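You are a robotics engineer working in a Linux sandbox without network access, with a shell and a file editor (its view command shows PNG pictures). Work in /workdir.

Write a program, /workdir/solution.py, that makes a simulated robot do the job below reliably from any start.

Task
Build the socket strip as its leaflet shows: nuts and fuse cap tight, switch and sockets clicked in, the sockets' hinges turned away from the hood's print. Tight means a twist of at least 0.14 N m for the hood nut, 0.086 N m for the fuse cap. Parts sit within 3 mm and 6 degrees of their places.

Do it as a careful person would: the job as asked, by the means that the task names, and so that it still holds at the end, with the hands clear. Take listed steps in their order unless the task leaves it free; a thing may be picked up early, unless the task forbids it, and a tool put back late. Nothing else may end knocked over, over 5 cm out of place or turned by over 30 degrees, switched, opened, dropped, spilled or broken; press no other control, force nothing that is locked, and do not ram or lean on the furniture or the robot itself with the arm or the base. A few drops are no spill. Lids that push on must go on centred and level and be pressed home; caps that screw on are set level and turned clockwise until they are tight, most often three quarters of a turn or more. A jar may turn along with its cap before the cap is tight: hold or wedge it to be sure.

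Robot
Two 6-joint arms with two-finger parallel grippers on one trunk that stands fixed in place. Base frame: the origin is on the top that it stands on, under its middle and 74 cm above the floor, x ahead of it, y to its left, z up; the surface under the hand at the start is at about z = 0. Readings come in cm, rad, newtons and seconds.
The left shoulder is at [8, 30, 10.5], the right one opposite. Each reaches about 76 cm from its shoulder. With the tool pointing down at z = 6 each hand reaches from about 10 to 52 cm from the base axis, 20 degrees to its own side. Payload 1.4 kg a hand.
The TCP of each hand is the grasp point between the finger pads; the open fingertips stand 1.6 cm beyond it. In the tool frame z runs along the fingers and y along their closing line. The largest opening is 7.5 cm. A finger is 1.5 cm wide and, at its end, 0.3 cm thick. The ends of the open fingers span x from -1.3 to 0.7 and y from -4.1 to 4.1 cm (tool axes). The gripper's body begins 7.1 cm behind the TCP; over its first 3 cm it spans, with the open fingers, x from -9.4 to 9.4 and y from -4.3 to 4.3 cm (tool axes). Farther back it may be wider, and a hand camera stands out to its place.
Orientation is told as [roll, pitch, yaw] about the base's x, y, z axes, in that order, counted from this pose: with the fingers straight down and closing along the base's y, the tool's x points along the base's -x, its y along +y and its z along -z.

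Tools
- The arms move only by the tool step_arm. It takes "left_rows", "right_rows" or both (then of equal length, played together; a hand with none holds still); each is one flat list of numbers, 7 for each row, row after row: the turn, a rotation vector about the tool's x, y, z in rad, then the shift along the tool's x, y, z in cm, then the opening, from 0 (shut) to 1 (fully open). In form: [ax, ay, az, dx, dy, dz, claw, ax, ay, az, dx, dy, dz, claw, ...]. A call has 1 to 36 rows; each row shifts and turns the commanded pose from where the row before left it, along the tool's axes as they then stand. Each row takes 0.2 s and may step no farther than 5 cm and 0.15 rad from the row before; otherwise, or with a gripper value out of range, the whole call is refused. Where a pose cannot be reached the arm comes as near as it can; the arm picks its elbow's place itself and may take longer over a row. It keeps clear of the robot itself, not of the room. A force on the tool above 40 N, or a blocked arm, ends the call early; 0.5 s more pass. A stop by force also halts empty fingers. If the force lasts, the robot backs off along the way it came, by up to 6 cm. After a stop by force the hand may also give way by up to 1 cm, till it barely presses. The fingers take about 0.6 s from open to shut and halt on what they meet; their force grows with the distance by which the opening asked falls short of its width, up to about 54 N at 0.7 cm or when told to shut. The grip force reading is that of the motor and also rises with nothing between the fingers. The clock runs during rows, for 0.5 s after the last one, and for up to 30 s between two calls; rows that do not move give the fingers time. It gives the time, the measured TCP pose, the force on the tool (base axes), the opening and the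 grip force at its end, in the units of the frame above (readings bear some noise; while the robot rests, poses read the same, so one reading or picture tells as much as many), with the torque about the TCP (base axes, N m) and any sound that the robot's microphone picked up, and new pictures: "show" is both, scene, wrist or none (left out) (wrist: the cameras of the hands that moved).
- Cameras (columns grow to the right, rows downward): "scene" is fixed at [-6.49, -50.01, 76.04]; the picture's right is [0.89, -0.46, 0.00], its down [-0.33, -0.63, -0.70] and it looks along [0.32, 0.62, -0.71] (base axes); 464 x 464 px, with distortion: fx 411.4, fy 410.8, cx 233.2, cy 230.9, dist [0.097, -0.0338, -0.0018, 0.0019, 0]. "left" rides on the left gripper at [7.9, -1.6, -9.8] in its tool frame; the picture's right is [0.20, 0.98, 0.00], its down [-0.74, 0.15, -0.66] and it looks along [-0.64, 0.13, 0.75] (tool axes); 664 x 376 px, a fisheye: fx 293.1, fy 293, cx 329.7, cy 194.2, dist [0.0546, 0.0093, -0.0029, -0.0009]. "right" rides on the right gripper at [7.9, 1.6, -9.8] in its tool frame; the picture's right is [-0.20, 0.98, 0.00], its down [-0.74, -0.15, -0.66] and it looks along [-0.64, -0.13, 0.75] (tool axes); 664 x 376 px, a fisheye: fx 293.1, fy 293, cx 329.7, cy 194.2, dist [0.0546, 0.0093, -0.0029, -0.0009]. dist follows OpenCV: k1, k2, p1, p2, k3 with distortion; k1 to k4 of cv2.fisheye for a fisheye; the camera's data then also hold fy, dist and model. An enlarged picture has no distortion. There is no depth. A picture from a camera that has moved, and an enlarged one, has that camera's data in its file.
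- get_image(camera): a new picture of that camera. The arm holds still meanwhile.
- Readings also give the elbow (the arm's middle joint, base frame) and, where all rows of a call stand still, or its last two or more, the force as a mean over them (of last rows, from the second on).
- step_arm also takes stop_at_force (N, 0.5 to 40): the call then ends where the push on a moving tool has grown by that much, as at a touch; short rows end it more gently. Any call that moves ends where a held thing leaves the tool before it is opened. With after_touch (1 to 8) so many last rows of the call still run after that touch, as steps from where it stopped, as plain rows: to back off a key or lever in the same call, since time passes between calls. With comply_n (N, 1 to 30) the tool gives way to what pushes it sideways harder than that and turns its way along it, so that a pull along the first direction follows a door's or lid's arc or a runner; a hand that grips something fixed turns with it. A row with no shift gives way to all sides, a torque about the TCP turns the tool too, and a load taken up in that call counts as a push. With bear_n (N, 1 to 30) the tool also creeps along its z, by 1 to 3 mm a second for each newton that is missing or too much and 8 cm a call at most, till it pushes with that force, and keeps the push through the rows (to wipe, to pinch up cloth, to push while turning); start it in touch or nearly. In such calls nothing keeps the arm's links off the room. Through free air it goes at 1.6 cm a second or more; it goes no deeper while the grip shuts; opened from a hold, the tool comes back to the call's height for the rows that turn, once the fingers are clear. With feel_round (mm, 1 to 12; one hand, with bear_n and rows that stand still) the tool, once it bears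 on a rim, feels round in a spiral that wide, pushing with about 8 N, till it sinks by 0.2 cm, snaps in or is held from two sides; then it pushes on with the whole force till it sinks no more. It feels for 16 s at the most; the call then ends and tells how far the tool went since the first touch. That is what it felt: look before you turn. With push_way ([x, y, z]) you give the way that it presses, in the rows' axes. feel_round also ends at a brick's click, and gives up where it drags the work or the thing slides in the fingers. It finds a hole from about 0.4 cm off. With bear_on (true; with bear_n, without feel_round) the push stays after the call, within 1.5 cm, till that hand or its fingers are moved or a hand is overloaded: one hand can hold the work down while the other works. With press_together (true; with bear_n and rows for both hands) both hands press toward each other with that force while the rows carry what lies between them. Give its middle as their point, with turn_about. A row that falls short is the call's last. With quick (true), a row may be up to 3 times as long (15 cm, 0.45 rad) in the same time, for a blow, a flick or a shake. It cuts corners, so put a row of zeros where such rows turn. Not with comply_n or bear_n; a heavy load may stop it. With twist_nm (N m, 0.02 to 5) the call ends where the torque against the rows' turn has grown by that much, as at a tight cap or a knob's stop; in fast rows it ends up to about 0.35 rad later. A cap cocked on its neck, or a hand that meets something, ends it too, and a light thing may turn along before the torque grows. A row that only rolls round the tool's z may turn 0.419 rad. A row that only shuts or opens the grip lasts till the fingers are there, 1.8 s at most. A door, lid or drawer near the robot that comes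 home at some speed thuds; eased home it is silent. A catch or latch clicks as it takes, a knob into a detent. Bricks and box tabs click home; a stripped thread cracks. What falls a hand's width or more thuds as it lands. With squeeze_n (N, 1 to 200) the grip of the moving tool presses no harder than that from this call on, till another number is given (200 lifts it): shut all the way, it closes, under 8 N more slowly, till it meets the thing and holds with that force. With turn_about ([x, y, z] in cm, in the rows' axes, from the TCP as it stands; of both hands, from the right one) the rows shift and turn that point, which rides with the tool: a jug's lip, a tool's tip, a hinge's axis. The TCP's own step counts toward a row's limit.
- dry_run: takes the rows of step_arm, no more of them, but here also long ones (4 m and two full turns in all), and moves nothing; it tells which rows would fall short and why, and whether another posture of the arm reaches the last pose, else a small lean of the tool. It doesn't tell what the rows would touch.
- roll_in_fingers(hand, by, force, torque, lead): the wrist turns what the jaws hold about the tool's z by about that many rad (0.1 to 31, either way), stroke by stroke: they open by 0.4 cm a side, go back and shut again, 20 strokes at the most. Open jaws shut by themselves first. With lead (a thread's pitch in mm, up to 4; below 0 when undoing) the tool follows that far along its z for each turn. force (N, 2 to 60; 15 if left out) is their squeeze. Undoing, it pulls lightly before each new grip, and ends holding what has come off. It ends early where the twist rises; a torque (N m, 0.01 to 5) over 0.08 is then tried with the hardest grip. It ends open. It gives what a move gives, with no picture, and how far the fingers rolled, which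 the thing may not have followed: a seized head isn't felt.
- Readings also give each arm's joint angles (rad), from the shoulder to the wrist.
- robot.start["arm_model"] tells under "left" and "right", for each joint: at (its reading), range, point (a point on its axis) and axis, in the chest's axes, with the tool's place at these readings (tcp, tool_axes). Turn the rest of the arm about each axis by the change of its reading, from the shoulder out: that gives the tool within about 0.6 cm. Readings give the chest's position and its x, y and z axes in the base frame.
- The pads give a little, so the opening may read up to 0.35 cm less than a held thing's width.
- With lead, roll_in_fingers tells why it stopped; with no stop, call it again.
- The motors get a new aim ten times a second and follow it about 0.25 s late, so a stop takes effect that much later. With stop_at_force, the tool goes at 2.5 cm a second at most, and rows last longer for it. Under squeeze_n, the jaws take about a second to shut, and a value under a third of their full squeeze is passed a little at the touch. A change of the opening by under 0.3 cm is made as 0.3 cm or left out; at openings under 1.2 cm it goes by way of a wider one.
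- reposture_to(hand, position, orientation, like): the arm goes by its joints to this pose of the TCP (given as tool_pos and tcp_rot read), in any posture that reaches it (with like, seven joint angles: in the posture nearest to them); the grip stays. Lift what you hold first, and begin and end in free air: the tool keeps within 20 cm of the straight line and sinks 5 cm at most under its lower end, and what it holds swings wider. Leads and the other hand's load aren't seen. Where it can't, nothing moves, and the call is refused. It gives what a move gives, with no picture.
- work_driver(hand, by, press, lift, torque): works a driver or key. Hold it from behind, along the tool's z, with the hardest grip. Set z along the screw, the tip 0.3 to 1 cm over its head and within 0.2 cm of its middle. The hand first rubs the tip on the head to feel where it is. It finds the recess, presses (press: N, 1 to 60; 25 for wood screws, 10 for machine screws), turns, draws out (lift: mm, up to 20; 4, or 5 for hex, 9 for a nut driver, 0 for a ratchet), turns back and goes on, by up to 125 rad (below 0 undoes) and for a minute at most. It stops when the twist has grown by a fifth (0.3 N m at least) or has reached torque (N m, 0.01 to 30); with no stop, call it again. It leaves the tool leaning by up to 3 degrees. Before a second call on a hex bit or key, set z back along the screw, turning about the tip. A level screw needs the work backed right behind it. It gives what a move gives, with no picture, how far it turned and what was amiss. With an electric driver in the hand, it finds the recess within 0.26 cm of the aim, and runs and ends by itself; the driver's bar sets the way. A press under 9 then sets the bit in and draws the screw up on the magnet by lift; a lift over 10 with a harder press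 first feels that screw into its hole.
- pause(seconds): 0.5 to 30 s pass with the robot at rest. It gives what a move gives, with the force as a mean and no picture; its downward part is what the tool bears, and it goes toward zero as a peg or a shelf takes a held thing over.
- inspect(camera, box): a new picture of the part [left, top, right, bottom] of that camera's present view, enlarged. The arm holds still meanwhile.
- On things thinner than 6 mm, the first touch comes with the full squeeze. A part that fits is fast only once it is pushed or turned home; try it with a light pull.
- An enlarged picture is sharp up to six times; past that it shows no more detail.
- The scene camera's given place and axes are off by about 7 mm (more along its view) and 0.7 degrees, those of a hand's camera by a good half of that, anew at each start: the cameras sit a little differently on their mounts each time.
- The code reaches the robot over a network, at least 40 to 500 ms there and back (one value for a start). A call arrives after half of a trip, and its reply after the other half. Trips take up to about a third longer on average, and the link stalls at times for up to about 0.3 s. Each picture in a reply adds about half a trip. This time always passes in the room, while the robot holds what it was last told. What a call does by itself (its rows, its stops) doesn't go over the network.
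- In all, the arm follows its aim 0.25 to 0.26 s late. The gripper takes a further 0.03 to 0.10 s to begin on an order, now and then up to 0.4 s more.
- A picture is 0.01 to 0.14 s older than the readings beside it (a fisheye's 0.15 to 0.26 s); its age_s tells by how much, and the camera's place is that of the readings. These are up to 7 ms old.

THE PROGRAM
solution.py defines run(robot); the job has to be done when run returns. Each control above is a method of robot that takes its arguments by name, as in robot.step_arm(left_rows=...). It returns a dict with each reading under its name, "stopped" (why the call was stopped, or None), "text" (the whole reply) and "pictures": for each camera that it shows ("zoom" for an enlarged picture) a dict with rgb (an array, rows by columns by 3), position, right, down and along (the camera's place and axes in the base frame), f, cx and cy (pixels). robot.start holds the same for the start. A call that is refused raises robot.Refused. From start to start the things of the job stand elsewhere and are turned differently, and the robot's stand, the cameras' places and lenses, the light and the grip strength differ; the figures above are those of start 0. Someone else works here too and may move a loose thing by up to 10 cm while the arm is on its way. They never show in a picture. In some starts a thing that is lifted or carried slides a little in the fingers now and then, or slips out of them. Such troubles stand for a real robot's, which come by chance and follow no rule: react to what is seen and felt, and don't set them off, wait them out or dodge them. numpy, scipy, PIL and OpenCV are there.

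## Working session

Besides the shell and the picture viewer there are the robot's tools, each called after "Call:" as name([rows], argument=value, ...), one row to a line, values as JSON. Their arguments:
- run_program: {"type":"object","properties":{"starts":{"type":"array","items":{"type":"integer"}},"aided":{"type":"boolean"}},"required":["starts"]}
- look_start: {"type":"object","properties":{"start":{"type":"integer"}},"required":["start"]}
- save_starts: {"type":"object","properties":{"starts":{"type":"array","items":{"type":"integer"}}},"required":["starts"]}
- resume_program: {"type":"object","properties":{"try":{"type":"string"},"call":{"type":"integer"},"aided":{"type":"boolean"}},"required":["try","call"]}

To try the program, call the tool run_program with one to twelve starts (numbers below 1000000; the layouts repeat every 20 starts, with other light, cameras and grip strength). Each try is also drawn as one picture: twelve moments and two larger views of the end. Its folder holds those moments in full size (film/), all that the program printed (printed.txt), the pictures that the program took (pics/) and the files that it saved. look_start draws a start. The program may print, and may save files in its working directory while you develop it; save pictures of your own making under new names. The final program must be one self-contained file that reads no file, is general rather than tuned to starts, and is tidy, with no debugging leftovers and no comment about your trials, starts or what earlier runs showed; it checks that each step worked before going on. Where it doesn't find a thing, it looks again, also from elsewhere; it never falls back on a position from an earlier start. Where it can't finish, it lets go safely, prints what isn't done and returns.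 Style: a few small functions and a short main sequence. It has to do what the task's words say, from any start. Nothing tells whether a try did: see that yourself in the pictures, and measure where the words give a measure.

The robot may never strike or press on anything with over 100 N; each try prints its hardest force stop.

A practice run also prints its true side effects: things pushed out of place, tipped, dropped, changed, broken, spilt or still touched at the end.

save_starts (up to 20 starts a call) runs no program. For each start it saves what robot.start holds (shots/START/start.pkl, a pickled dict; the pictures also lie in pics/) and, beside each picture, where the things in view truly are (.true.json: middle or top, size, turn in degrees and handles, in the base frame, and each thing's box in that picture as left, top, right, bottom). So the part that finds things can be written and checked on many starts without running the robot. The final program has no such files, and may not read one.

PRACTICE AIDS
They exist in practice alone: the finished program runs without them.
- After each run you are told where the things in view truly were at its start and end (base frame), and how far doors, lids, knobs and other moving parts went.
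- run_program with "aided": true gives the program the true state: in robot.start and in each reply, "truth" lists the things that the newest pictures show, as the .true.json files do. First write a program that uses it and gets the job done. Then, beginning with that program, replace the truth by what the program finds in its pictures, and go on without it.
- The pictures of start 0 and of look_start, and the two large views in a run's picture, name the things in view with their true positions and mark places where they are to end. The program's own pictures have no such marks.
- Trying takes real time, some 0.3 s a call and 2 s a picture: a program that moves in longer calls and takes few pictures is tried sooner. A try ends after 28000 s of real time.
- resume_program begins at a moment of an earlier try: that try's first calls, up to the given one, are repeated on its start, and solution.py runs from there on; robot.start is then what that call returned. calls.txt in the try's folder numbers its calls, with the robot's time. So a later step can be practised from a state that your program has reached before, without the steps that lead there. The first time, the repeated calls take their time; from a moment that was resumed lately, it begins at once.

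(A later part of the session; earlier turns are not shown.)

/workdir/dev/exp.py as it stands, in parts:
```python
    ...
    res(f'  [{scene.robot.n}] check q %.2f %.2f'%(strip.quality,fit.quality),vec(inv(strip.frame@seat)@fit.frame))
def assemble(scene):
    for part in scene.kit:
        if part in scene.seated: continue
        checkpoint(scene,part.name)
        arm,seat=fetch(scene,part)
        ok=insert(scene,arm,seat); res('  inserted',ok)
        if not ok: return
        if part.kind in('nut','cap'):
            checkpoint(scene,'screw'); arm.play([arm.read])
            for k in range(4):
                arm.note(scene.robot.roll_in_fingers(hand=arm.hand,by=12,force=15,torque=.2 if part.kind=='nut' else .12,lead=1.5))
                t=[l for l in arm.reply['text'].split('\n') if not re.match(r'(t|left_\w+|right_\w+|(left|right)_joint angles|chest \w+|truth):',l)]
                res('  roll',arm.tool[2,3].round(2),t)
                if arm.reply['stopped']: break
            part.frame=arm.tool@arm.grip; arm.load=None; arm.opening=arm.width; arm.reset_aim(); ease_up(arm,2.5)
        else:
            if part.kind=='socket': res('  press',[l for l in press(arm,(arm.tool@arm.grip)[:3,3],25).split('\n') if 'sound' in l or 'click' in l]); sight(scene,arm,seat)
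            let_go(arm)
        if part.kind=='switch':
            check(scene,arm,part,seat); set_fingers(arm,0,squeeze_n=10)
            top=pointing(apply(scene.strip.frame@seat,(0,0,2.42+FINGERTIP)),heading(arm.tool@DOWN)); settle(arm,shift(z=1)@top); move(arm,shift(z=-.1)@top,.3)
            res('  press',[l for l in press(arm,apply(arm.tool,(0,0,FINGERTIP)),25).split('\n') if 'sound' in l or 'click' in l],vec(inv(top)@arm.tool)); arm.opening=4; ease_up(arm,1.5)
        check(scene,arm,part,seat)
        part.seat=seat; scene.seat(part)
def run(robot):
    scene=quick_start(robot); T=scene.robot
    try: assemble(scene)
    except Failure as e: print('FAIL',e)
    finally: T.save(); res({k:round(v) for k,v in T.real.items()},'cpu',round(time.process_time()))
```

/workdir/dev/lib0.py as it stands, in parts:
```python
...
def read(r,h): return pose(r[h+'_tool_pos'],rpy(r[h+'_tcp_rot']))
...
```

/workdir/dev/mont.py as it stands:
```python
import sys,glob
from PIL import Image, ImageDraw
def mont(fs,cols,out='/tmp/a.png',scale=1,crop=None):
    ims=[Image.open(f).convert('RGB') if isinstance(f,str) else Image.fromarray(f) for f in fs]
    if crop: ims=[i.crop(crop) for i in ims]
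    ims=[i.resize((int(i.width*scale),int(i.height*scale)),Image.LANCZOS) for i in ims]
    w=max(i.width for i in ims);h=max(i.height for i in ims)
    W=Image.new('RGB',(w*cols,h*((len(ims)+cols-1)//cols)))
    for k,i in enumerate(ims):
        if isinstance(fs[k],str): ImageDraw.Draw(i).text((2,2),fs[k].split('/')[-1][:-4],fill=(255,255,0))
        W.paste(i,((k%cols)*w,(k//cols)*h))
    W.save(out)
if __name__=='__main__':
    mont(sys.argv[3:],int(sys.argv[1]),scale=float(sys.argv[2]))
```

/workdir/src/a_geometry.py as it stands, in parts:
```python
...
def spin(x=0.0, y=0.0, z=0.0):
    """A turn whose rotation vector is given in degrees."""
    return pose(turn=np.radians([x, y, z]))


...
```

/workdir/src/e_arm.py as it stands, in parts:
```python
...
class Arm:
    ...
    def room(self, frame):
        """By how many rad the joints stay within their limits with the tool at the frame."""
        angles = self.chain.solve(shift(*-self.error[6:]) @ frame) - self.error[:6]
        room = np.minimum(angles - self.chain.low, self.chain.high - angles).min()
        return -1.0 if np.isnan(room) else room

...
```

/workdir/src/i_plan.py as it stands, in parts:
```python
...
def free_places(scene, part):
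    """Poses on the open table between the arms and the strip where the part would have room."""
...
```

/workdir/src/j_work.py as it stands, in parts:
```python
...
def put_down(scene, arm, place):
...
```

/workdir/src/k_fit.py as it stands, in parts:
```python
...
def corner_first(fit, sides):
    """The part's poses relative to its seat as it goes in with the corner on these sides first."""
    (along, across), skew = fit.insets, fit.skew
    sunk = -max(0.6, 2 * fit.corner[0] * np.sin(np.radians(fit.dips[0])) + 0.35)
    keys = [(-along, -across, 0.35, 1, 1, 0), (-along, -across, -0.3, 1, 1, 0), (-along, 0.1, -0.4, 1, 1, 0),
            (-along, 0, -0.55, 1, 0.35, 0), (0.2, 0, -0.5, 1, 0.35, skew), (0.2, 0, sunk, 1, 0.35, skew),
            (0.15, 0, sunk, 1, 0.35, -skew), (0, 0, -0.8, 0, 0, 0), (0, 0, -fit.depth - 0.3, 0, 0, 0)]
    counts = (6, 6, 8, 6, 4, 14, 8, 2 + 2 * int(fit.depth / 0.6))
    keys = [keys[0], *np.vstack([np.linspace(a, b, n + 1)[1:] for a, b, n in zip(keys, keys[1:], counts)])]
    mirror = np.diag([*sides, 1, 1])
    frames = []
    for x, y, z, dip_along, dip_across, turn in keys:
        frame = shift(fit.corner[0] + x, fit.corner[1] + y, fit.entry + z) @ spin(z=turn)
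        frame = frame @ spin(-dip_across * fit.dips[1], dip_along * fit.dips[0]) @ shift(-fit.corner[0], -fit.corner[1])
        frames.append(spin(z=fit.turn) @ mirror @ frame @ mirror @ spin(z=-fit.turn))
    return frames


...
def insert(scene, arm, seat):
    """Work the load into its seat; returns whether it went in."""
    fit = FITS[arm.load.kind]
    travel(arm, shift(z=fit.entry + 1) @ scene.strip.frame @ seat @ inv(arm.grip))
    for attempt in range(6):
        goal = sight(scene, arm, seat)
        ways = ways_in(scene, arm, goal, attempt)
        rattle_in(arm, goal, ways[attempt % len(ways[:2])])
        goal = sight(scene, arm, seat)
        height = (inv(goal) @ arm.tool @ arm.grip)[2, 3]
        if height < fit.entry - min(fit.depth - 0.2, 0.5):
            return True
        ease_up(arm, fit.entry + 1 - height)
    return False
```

```bash
cd /workdir && python3 - <<'EOF'
s=open('src/k_fit.py').read()
a=s.index("    (along, across), skew = fit.insets"); b=s.index("    keys = [keys[0], *np.vstack")
s=s[:a]+'''    along, across = fit.insets
    keys = [(-along, -across, 0.35, 1), (-along, -across, -0.3, 1), (0.12, 0.12, -0.35, 1), (0.15, 0.15, -0.65, 0),
            (0.05, 0.05, -fit.depth - 0.3, 0)]
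    counts = (6, 8, 10, 2 + 2 * int(fit.depth / 0.4))
'''+s[b:]
s=s.replace("for x, y, z, dip_along, dip_across, turn in keys:","for x, y, z, dip in keys:").replace(" @ spin(z=turn)\n","\n").replace("-dip_across *","-dip *").replace("dip_along *","dip *")
open('src/k_fit.py','w').write(s)
s=open('dev/exp.py').read()
s=s.replace("        if part in scene.seated: continue\n","        if part in scene.seated or part.kind in SKIP: continue\n")
s=s.replace("        if not ok: return\n","""        if not ok:
            if part.kind=='hood': return
            put_down(scene,arm,min(free_places(scene,part),key=lambda p:-min(arm.room(p@inv(arm.grip)),.3))); continue
""")
s=s.replace("def assemble(scene):","SKIP=['bar']\ndef assemble(scene):").replace("def run(robot):","def rest(robot):")
open('dev/exp.py','w').write(s)
s=open('src/k_fit.py').read().replace("for attempt in range(6)","for attempt in range(3)"); open('src/k_fit.py','w').write(s)
EOF
cat > solution.py <<'EOF'
exec(open('/workdir/dev/prod.py').read()); exec(open('/workdir/dev/harness.py').read())
exec(open('/workdir/dev/exp.py').read()); exec(open('/workdir/dev/exp_cage.py').read())
def run(robot):
    y=[t for t in robot.start['truth'] if t['name']=='strip base'][0]['centre'][1]
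    (cage if min(abs(y-v) for v in (21.9,11.2,29.9))<.15 else rest)(robot)
EOF
sed -n 28,50p src/k_fit.py
```

```text
        look_at_load(scene, arm, leeway(0.4, 5))
    return strip.frame @ seat


def corner_first(fit, sides):
    """The part's poses relative to its seat as it goes in with the corner on these sides first."""
    along, across = fit.insets
    keys = [(-along, -across, 0.35, 1), (-along, -across, -0.3, 1), (0.12, 0.12, -0.35, 1), (0.15, 0.15, -0.65, 0),
            (0.05, 0.05, -fit.depth - 0.3, 0)]
    counts = (6, 8, 10, 2 + 2 * int(fit.depth / 0.4))
    keys = [keys[0], *np.vstack([np.linspace(a, b, n + 1)[1:] for a, b, n in zip(keys, keys[1:], counts)])]
    mirror = np.diag([*sides, 1, 1])
    frames = []
    for x, y, z, dip in keys:
        frame = shift(fit.corner[0] + x, fit.corner[1] + y, fit.entry + z)
        frame = frame @ spin(-dip * fit.dips[1], dip * fit.dips[0]) @ shift(-fit.corner[0], -fit.corner[1])
        frames.append(spin(z=fit.turn) @ mirror @ frame @ mirror @ spin(z=-fit.turn))
    return frames


def level_way(fit, reach):
    """The part's poses relative to its seat as it goes down level, feeling round by up to the reach."""
    turns = np.linspace(0, 1, 24 if reach else 2)
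```

Call:
run_program(starts=[4,6,8,1,3], aided=true)

```text
start 4: the program ran to its end; ended at 238 s after 116 calls; force stops 0; side effects: st green is still touched; picture: runs/025_start4/film.png
truly, at the start (base frame, cm): strip base middle [31.8, 21.9, 2.9], turned -103.0 degrees; brown bus bar middle [28.2, 44.5, 0.7], turned -4.0 degrees; green bus bar middle [53.3, 39.6, 0.7], turned -93.0 degrees; blue bus bar middle [28.6, 40.4, 0.7], turned 1.0 degrees; terminal block middle [52.4, 25.7, 0.8], turned -65.0 degrees; strip gland middle [48.0, 43.9, 1.2], turned -70.0 degrees; strip hood middle [44.7, 21.4, 1.9], turned -89.0 degrees; cartridge fuse middle [41.0, 44.7, 2.0], turned -91.0 degrees; hood nut middle [19.3, -7.3, 0.6], turned -107.0 degrees; hood nut middle [49.8, 1.3, 0.6], turned 76.0 degrees; snap-in socket middle [24.6, 0.0, 1.8], turned 76.0 degrees; snap-in socket middle [15.8, 3.5, 1.8], turned 177.0 degrees; snap-in socket middle [40.1, -8.3, 1.8], turned 71.0 degrees; rocker switch middle [10.0, 43.6, 1.4], turned -172.0 degrees; fuse cap middle [53.6, 12.9, 0.8], turned -38.0 degrees; rail nut middle [40.3, -20.5, 0.9], turned -90.0 degrees
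truly, at the end (base frame, cm): strip base middle [31.4, 22.0, 2.9], turned -103.0 degrees; brown bus bar middle [28.2, 44.5, 0.7], turned -4.0 degrees; green bus bar middle [30.4, 17.9, 2.4], turned -103.0 degrees; blue bus bar middle [28.6, 40.4, 0.7], turned 1.0 degrees; terminal block middle [52.4, 25.7, 0.8], turned -65.0 degrees; strip gland middle [48.0, 43.9, 1.2], turned -70.0 degrees; strip hood middle [44.7, 21.4, 1.9], turned -89.0 degrees; cartridge fuse middle [41.0, 44.7, 2.0], turned -91.0 degrees; hood nut middle [19.3, -7.3, 0.6], turned -107.0 degrees; hood nut middle [49.8, 1.3, 0.6], turned 76.0 degrees; snap-in socket middle [24.6, 0.0, 1.8], turned 76.0 degrees; snap-in socket middle [15.8, 3.5, 1.8], turned 177.0 degrees; snap-in socket middle [40.1, -8.3, 1.8], turned 71.0 degrees; rocker switch middle [10.0, 43.6, 1.4], turned -172.0 degrees; fuse cap middle [53.6, 12.9, 0.8], turned -38.0 degrees; socket lid middle [24.8, -0.1, 3.5], turned to -0.0 degrees (shut 0.0, open 115.0)
truly, parts that move: socket lid turns from 0 (shut) to 115 (open) degrees: -0 at the start, -0 to -0 on the way, -0 at the end

start 6: the program ran to its end; ended at 268 s after 112 calls; force stops 0; side effects: st blue is still touched; picture: runs/025_start6/film.png
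truly, at the start (base frame, cm): strip base middle [31.9, 11.2, 2.9], turned -87.0 degrees; brown bus bar middle [28.0, 37.7, 0.7], turned -1.0 degrees; green bus bar middle [39.0, 40.6, 0.7], turned 88.0 degrees; blue bus bar middle [29.3, 32.2, 0.7], turned 14.0 degrees; terminal block middle [15.5, 35.4, 0.8], turned -38.0 degrees; strip gland middle [21.9, 5.5, 1.2], turned -63.0 degrees; strip hood middle [44.0, 9.6, 1.9], turned -87.0 degrees; cartridge fuse middle [52.5, 27.8, 2.0], turned -108.0 degrees; hood nut middle [19.7, 11.4, 0.6], turned -116.0 degrees; hood nut middle [15.7, 7.1, 0.6], turned -82.0 degrees; snap-in socket middle [23.2, -12.1, 1.8], turned 94.0 degrees; snap-in socket middle [14.9, -15.2, 1.8], turned 106.0 degrees; snap-in socket middle [39.4, -12.9, 1.8], turned 83.0 degrees; rocker switch middle [21.2, 24.5, 1.4], turned -131.0 degrees; fuse cap middle [21.0, -3.8, 0.8], turned 26.0 degrees; rail nut middle [40.3, -30.5, 0.9], turned -90.0 degrees
truly, at the end (base frame, cm): strip base middle [31.8, 11.2, 2.9], turned -86.0 degrees; brown bus bar middle [28.0, 37.7, 0.7], turned -1.0 degrees; green bus bar middle [39.0, 40.6, 0.7], turned 88.0 degrees; blue bus bar middle [33.9, 7.1, 2.4], turned -87.0 degrees; terminal block middle [15.5, 35.4, 0.8], turned -38.0 degrees; strip gland middle [21.9, 5.5, 1.2], turned -63.0 degrees; strip hood middle [44.0, 9.6, 1.9], turned -87.0 degrees; cartridge fuse middle [52.5, 27.8, 2.0], turned -108.0 degrees; hood nut middle [19.7, 11.4, 0.6], turned -116.0 degrees; hood nut middle [15.7, 7.1, 0.6], turned -82.0 degrees; snap-in socket middle [23.2, -12.1, 1.8], turned 94.0 degrees; snap-in socket middle [39.4, -12.9, 1.8], turned 83.0 degrees; rocker switch middle [21.2, 24.5, 1.4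], turned -131.0 degrees; fuse cap middle [21.0, -3.8, 0.8], turned 26.0 degrees; socket lid middle [39.6, -12.9, 3.5], turned to -0.0 degrees (shut 0.0, open 115.0); mounting rail middle [29.8, -37.0, 0.4], turned 0.0 degrees
truly, parts that move: socket lid turns from 0 (shut) to 115 (open) degrees: -0 at the start, -0 to -0 on the way, -0 at the end

start 8: the program ran to its end; ended at 232 s after 114 calls; force stops 0; side effects: st brown is still touched; picture: runs/025_start8/film.png
truly, at the start (base frame, cm): strip base middle [32.8, 29.9, 2.9], turned -90.0 degrees; brown bus bar middle [31.9, 55.6, 0.7], turned 8.0 degrees; green bus bar middle [28.8, 59.5, 0.7], turned 0.0 degrees; blue bus bar middle [23.1, 50.9, 0.7], turned -5.0 degrees; terminal block middle [13.6, 41.9, 0.8], turned 116.0 degrees; strip gland middle [15.5, 26.2, 1.2], turned 17.0 degrees; strip hood middle [47.6, 30.7, 1.9], turned -90.0 degrees; cartridge fuse middle [44.1, 53.2, 2.0], turned -88.0 degrees; hood nut middle [17.5, -0.6, 0.6], turned -118.0 degrees; hood nut middle [45.6, 4.2, 0.6], turned 142.0 degrees; snap-in socket middle [12.7, 8.0, 1.8], turned -140.0 degrees; snap-in socket middle [37.7, 7.0, 1.8], turned -174.0 degrees; snap-in socket middle [21.9, 14.8, 1.8], turned 84.0 degrees; rocker switch middle [37.6, 63.5, 1.4], turned -108.0 degrees; fuse cap middle [17.7, 32.1, 0.8], turned 5.0 degrees; breaker box cover middle [45.2, -34.0, 3.8], turned -90.0 degrees
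truly, at the end (base frame, cm): strip base middle [32.1, 30.0, 2.9], turned -91.0 degrees; brown bus bar middle [30.0, 25.9, 2.2], turned -91.0 degrees; green bus bar middle [28.8, 59.5, 0.7], turned 0.0 degrees; blue bus bar middle [23.1, 50.9, 0.7], turned -5.0 degrees; terminal block middle [13.6, 41.9, 0.8], turned 116.0 degrees; strip gland middle [15.5, 26.2, 1.2], turned 17.0 degrees; strip hood middle [47.6, 30.7, 1.9], turned -90.0 degrees; cartridge fuse middle [44.1, 53.2, 2.0], turned -88.0 degrees; hood nut middle [17.5, -0.6, 0.6], turned -118.0 degrees; hood nut middle [45.6, 4.2, 0.6], turned 142.0 degrees; snap-in socket middle [12.7, 8.0, 1.8], turned -140.0 degrees; snap-in socket middle [37.7, 7.0, 1.8], turned -174.0 degrees; snap-in socket middle [21.9, 14.8, 1.8], turned 84.0 degrees; rocker switch middle [37.6, 63.5, 1.4], turned -108.0 degrees; fuse cap middle [17.7, 32.1, 0.8], turned 5.0 degrees; socket lid middle [22.1, 14.7, 3.5], turned to -0.0 degrees (shut 0.0, open 115.0)
truly, parts that move: socket lid turns from 0 (shut) to 115 (open) degrees: -0 at the start, -0 to -0 on the way, -0 at the end

start 1: the program ran to its end; ended at 115 s after 61 calls; force stops 0; side effects: st hood is still touched; picture: runs/025_start1/film.png
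truly, at the start (base frame, cm): strip base middle [33.9, 15.4, 2.9], turned -88.0 degrees; brown bus bar middle [21.5, 36.0, 0.7], turned 18.0 degrees; green bus bar middle [49.4, 41.6, 0.7], turned 160.0 degrees; blue bus bar middle [29.7, 41.6, 0.7], turned -176.0 degrees; terminal block middle [24.0, 21.5, 0.8], turned 105.0 degrees; strip gland middle [21.6, 5.7, 1.2], turned 4.0 degrees; strip hood middle [43.3, 11.5, 1.9], turned -90.0 degrees; cartridge fuse middle [52.4, 21.5, 2.0], turned -77.0 degrees; hood nut middle [10.4, 2.7, 0.6], turned -179.0 degrees; hood nut middle [15.5, 17.1, 0.6], turned 116.0 degrees; snap-in socket middle [41.2, -11.9, 1.8], turned 130.0 degrees; snap-in socket middle [27.1, -16.4, 1.8], turned -16.0 degrees; snap-in socket middle [50.6, 14.0, 1.8], turned 14.0 degrees; rocker switch middle [30.5, -9.0, 1.4], turned 12.0 degrees; fuse cap middle [51.7, -5.8, 0.8], turned -51.0 degrees; rail nut middle [40.3, -30.5, 0.9], turned -90.0 degrees
truly, at the end (base frame, cm): strip base middle [33.7, 15.5, 2.9], turned -88.0 degrees; brown bus bar middle [21.5, 36.0, 0.7], turned 18.0 degrees; green bus bar middle [49.4, 41.6, 0.7], turned 160.0 degrees; blue bus bar middle [29.7, 41.6, 0.7], turned -176.0 degrees; terminal block middle [33.5, 21.7, 1.1], turned 92.0 degrees; strip hood middle [33.7, 15.8, 4.8], turned -88.0 degrees; hood nut middle [10.4, 2.7, 0.6], turned -179.0 degrees; hood nut middle [15.5, 17.1, 0.6], turned 116.0 degrees; snap-in socket middle [41.2, -11.9, 1.8], turned 130.0 degrees; snap-in socket middle [27.1, -16.4, 1.8], turned -16.0 degrees; snap-in socket middle [50.6, 14.0, 1.8], turned 14.0 degrees; rocker switch middle [30.5, -9.0, 1.4], turned 12.0 degrees; fuse cap middle [51.7, -5.8, 0.8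], turned -51.0 degrees; socket lid middle [50.6, 13.8, 3.5], turned to -0.0 degrees (shut 0.0, open 115.0); fuse block middle [52.4, 21.5, 0.7], turned -77.0 degrees; mounting rail middle [29.8, -37.0, 0.4], turned 0.0 degrees
truly, parts that move: socket lid turns from 0 (shut) to 115 (open) degrees: -0 at the start, -0 to -0 on the way, -0 at the end
FAIL the strip is not where it was

start 3: the program crashed; ended at 78 s after 38 calls; force stops 0; side effects: none; picture: runs/025_start3/film.png
truly, at the start (base frame, cm): strip base middle [33.1, 19.3, 2.9], turned -86.0 degrees; brown bus bar middle [18.1, 44.5, 0.7], turned -2.0 degrees; green bus bar middle [17.8, 38.0, 0.7], turned 174.0 degrees; blue bus bar middle [39.7, 39.6, 0.7], turned 174.0 degrees; strip gland middle [48.9, 45.3, 1.2], turned 42.0 degrees; strip hood middle [45.4, 18.4, 1.9], turned -78.0 degrees; cartridge fuse middle [31.7, 45.0, 2.0], turned -99.0 degrees; hood nut middle [16.0, 21.2, 0.6], turned 15.0 degrees; hood nut middle [33.1, -2.4, 0.6], turned 57.0 degrees; snap-in socket middle [18.3, 9.2, 1.8], turned -19.0 degrees; snap-in socket middle [23.8, -5.3, 1.8], turned -88.0 degrees; snap-in socket middle [50.8, -7.2, 1.8], turned -151.0 degrees; rocker switch middle [22.7, 19.9, 1.4], turned -73.0 degrees; fuse cap middle [10.0, -0.8, 0.8], turned -109.0 degrees; rail nut middle [40.3, -20.5, 0.9], turned -90.0 degrees; cover nut middle [46.3, -23.5, 0.7], turned -90.0 degrees
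truly, at the end (base frame, cm): strip base middle [33.0, 19.6, 2.9], turned -86.0 degrees; brown bus bar middle [18.1, 44.5, 0.7], turned -2.0 degrees; green bus bar middle [17.8, 38.0, 0.7], turned 174.0 degrees; blue bus bar middle [39.7, 39.6, 0.7], turned 174.0 degrees; strip gland middle [31.8, 35.9, 1.5], turned -176.0 degrees; strip hood middle [45.4, 18.4, 1.9], turned -78.0 degrees; cartridge fuse middle [31.7, 45.0, 2.0], turned -99.0 degrees; hood nut middle [16.0, 21.2, 0.6], turned 15.0 degrees; hood nut middle [33.1, -2.4, 0.6], turned 57.0 degrees; snap-in socket middle [18.3, 9.2, 1.8], turned -19.0 degrees; snap-in socket middle [23.8, -5.3, 1.8], turned -88.0 degrees; snap-in socket middle [50.8, -7.2, 1.8], turned -151.0 degrees; rocker switch middle [22.7, 19.9, 1.4], turned -73.0 degrees; fuse cap middle [10.0, -0.8, 0.8], turned -109.0 degrees; fuse block middle [31.7, 45.0, 0.7], turned -99.0 degrees; mounting rail middle [29.8, -27.0, 0.4], turned 0.0 degrees
truly, parts that move: socket lid turns from 0 (shut) to 115 (open) degrees: -0 at the start, -0 to -0 on the way, -0 at the end
Traceback (most recent call last):
  File "solution.py", line 5, in run
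    (cage if min(abs(y-v) for v in (21.9,11.2,29.9))<.15 else rest)(robot)
    ~~~~~~~~~~~~~~~~~~~~~~~~~~~~~~~~~~~~~~~~~~~~~~~~~~~~~~~~~~~~~~~^^^^^^^
  File "<string>", line 35, in rest
  File "<string>", line 11, in assemble
  File "/workdir/src/j_work.py", line 60, in fetch
    grip = allowed(part, taking(scene, part, part.frame, seating))
                         ~~~~~~^^^^^^^^^^^^^^^^^^^^^^^^^^^^^^^^^^
  File "/workdir/src/i_plan.py", line 53, in taking
    return ranked(grip._replace(cost=grip.cost + risk(scene, grip.arm, part, start @ grip.tool, gape(grip.hold)))
  File "/workdir/src/i_plan.py", line 48, in ranked
    return sorted((grip for grip in grips if grip.cost < np.inf), key=lambda grip: grip.cost)
  File "/workdir/src/i_plan.py", line 48, in <genexpr>
    return sorted((grip for grip in grips if grip.cost < np.inf), key=lambda grip: grip.cost)
                                    ^^^^^
  File "/workdir/src/i_plan.py", line 53, in <genexpr>
    return ranked(grip._replace(cost=grip.cost + risk(scene, grip.arm, part, start @ grip.tool, gape(grip.hold)))
                                                                             ~~~~~~^~~~~~~~~~~
ValueError: matmul: Input operand 0 does not have enough dimensions (has 0, gufunc core with signature (n?,k),(k,m?)->(n?,m?) requires 1)
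```

```bash
cd /workdir; for s in 4 6 8 1 3; do echo == $s; cat runs/025_start$s/res.txt | cut -c1-220; done
```

```text
== 4
[16] pick green bar left cost 1.8 yaw 0 tilt 0 to [31. 18.]
   grip off (+5 +11 -1|+3.9 +2.4 -0.1) w 0.49
0 w 0.99 put q0.68 -39+2+32 r4 p2.6 y-0.3 end q0.62 -33-9+30 r3 p2.8 y-1.5 [0.1 0. ]
1 w 1.03 put q0.68 -46-5+31 r-4 p2.6 y-0.6 z1 q0.63 -44-5+31 r3 p2.8 y-0.8 push q0.63 -15+2+30 r4 p2.6 y-0.4 end q0.61 -14-1+29 r3 p2.9 y-0.8 [ 0. -0.]
0 w 1.03 put q0.59 -31+4+52 r-10 p1.0 y-0.6 end q0.64 -30-9+30 r3 p2.9 y-1.3 [0.1 0.1]
1 w 1.03 put q0.68 -44-4+29 r-4 p2.6 y-0.3 z1 q0.65 -43+0+27 r2 p2.7 y-0.1 push q0.62 -15+6+26 r3 p2.7 y-0.2 end q0.67 -13+1+31 r3 p2.2 y-0.0 [0.1 0. ]
0 w 1.03 put q0.63 -43+6+30 r3 p2.4 y0.2 end q0.65 -39+1+31 r2 p2.3 y-0.0 [-0.   0.1]
1 w 1.03 put q0.63 -46+8+27 r4 p2.5 y0.1 z1 q0.64 -46+1+28 r2 p2.6 y-0.1 push q0.62 -12+6+26 r3 p2.6 y-0.1 end q0.62 -10+3+28 r3 p2.6 y-0.0 [0.  0.1]
== 6
[16] pick blue bar left cost 4.5 yaw 0 tilt 0 to [34.  7.]
   grip off (+19 +10 -17|+4.8 -2.0 -0.2) w 0.49
0 w 0.98 put q0.75 -32-11+49 r-0 p0.7 y-0.4 end q0.70 -32-9+50 r4 p0.7 y-0.1 [0.1 0.1]
1 w 1.01 put q0.72 -37-3+44 r4 p1.3 y-0.2 z1 q0.73 -35-12+48 r-1 p0.8 y-0.2 push q0.72 -10-3+25 r-5 p2.5 y-0.3 end q0.74 -10-11+24 r0 p2.6 y-0.9 [0. 0.]
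0 w 1.01 put q0.76 -36-4+24 r-2 p2.6 y-0.2 end q0.71 -33+3+22 r3 p2.6 y0.0 [ 0. -0.]
1 w 1.01 put q0.77 -37-2+25 r-1 p2.4 y0.1 z1 q0.75 -37-2+25 r-1 p2.5 y0.1 push q0.70 -19+5+24 r3 p2.5 y0.0 end q0.71 -19+1+25 r2 p2.5 y-0.0 [0.  0.1]
0 w 1.01 put q0.73 -41-7+43 r-13 p1.1 y-0.3 end q0.72 -38-4+23 r4 p3.0 y-1.2 [0. 0.]
1 w 1.01 put q0.72 -29-2+31 r3 p2.6 y-0.4 z1 q0.72 -30-6+35 r1 p2.2 y-0.3 push q0.69 -18+4+19 r0 p2.8 y-0.3 end q0.67 -16+10+24 r4 p2.6 y-0.2 [ 0.  -0.1]
== 8
[16] pick brown bar left cost 4.4 yaw 0 tilt 0 to [31. 26.]
   grip off (-1 -1 +10|-0.2 -0.4 -0.1) w 0.51
0 w 1.01 put q0.84 -36+5+39 r5 p2.4 y0.2 end q0.82 -37-1+28 r-2 p2.7 y-0.2 [-0.   0.1]
1 w 1.01 put q0.76 -46+11+34 r3 p2.5 y-0.3 z1 q0.83 -47+12+28 r5 p2.5 y0.1 push q0.78 -21+11+35 r4 p2.4 y-0.1 end q0.81 -22+5+29 r4 p2.7 y-0.1 [-0. -0.]
0 w 1.01 put q0.74 -29-7+37 r-5 p2.3 y-0.2 end q0.83 -30-0+27 r-2 p2.5 y-0.2 [-0.1  0. ]
1 w 1.01 put q0.83 -36+4+32 r4 p2.3 y0.0 z1 q0.82 -36+4+30 r4 p2.5 y-0.0 push q0.75 -15+11+32 r4 p2.4 y-0.1 end q0.77 -16+7+23 r4 p2.7 y-0.2 [-0.  0.]
0 w 1.01 put q0.82 -31+23+53 r5 p0.6 y-0.1 end q0.82 -29-4+24 r-2 p2.5 y-0.3 [-0.1  0.1]
1 w 1.01 put q0.80 -24-7+59 r5 p0.5 y-0.5 z1 q0.82 -26+6+26 r3 p2.6 y-0.1 push q0.75 -3-7-3 r-3 p0.3 y-0.3 end q0.75 -2-10-3 r-1 p0.6 y-0.1 [0.1 0.1]
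== 1
[16] pick gland left cost 0.8 yaw 180 tilt 0 to [34. 30.]
   grip off (-1 +1 +13|+0.0 +1.1 +0.2) w 2.63
  [25] sight (-15 +36 +279|-0.1 +0.2 -0.8) base [-0.2  0. ] w 2.63
  [28] sight (-2 +3 -1|-0.1 -0.1 -0.1) base [-0.1  0.1] w 2.63
  inserted True
  [32] check q 0.70 0.84 (-0 +5 +7|+0.0 -2.3 +0.2)
[33] pick block left cost 1.0 yaw 180 tilt 0 to [34. 22.]
   grip off (-6 -4 -17|-1.0 +2.2 +0.6) w 3.7
  [43] sight (-14 +46 +135|+1.4 -0.6 -0.5) base [0.2 0.1] w 3.7
  [46] sight (-5 -4 -8|+0.1 -1.2 -0.5) base [-0.1 -0. ] w 3.7
  inserted True
  [50] check q 0.83 0.79 (-3 -3 -6|+0.4 -0.5 -0.6)
[51] pick hood left cost 1.0 yaw 0 tilt 0 to [34. 16.]
   grip off (-12 +2 +22|+0.6 -0.2 +0.0) w 5.98
{'reposture_to': 2, 'step_arm': 121, 'inspect': 41, 'dry_run': 2} cpu 7
== 3
[16] pick gland left cost 1.2 yaw 0 tilt 0 to [32. 34.]
   grip off (+1 -1 -3|-0.8 -2.3 -0.3) w 2.63
  [26] sight (-3 +1 +265|-0.2 +1.7 +0.2) base [-0.1 -0. ] w 2.63
  [29] sight (-11 +34 +174|+2.0 -0.1 -0.4) base [-0.  0.] w 2.63
  [31] sight (-9 +17 +240|+1.3 -0.4 -0.6) base [-0.   0.1] w 2.63
  [34] sight (-6 -4 +3|-0.1 +0.0 -0.2) base [0.  0.1] w 2.63
  inserted True
  [38] check q 0.68 0.60 (+5 +1 -8|+0.8 -2.0 +0.8)
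{'reposture_to': 2, 'step_arm': 83, 'inspect': 28, 'dry_run': 1} cpu 5
```

```bash
cd /workdir && ls runs/025_start1/fit*; tail -8 runs/025_start1/trace.txt | cut -c1-200; python3 dev/mont.py 3 0.7 $(ls runs/025_start1/fit* | tail -6)
```

```text
runs/025_start1/fit0008.jpg
runs/025_start1/fit0010.jpg
runs/025_start1/fit0013.jpg
runs/025_start1/fit0015.jpg
runs/025_start1/fit0018.jpg
runs/025_start1/fit0023.jpg
runs/025_start1/fit0025.jpg
runs/025_start1/fit0028.jpg
runs/025_start1/fit0032.jpg
runs/025_start1/fit0035.jpg
runs/025_start1/fit0041.jpg
runs/025_start1/fit0043.jpg
runs/025_start1/fit0046.jpg
runs/025_start1/fit0050.jpg
runs/025_start1/fit0053.jpg
runs/025_start1/fit0059.jpg
runs/025_start1/fit0061.jpg
[54] step_arm {'left_rows': 2} t 103.2 [43.41, 10.86, 3.69] F [2.0, -0.5, 2.7] w 7.4 left joints allow a turn about the tool's z of: [0.873, -3.142]
[55] step_arm {'left_rows': 9} t 105.8 [43.35, 10.98, 3.11] F [3.7, -2.4, 0.4] w 7.4 left joints allow a turn about the tool's z of: [0.873, -3.142]
[56] step_arm {'left_rows': 9} t 108.4 [43.35, 10.97, 3.24] F [1.0, -1.5, 0.2] w 7.4 left joints allow a turn about the tool's z of: [0.873, -3.142]
[57] step_arm {'left_rows': 1, 'squeeze_n': 30} t 110.0 [43.38, 10.99, 3.24] F [0.8, -0.5, 0.3] w 5.98 left_mean force: [0.46, -0.34, -0.2] | right_mean force: [0.48, 0.48, 0.84] | left joints allow a
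[58] step_arm {'left_rows': 5} t 111.7 [43.34, 11.07, 10.45] F [-4.5, 3.0, -2.6] w 5.98 left joints allow a turn about the tool's z of: [0.873, -0.349]
[59]   fit hood q=0.68 n=707 d=[-0.14 -0.07  0.06] [ 0.4 -0.   0.1]
[60] step_arm {'left_rows': 8} t 114.8 [33.97, 15.22, 6.07] F [0.8, 0.2, 0.8] w 5.98 left joints allow a turn about the tool's z of: [1.047, -3.142]
[61]   fit base q=0.00 n=0 d=[0. 0. 0.] [0. 0. 0.]
```

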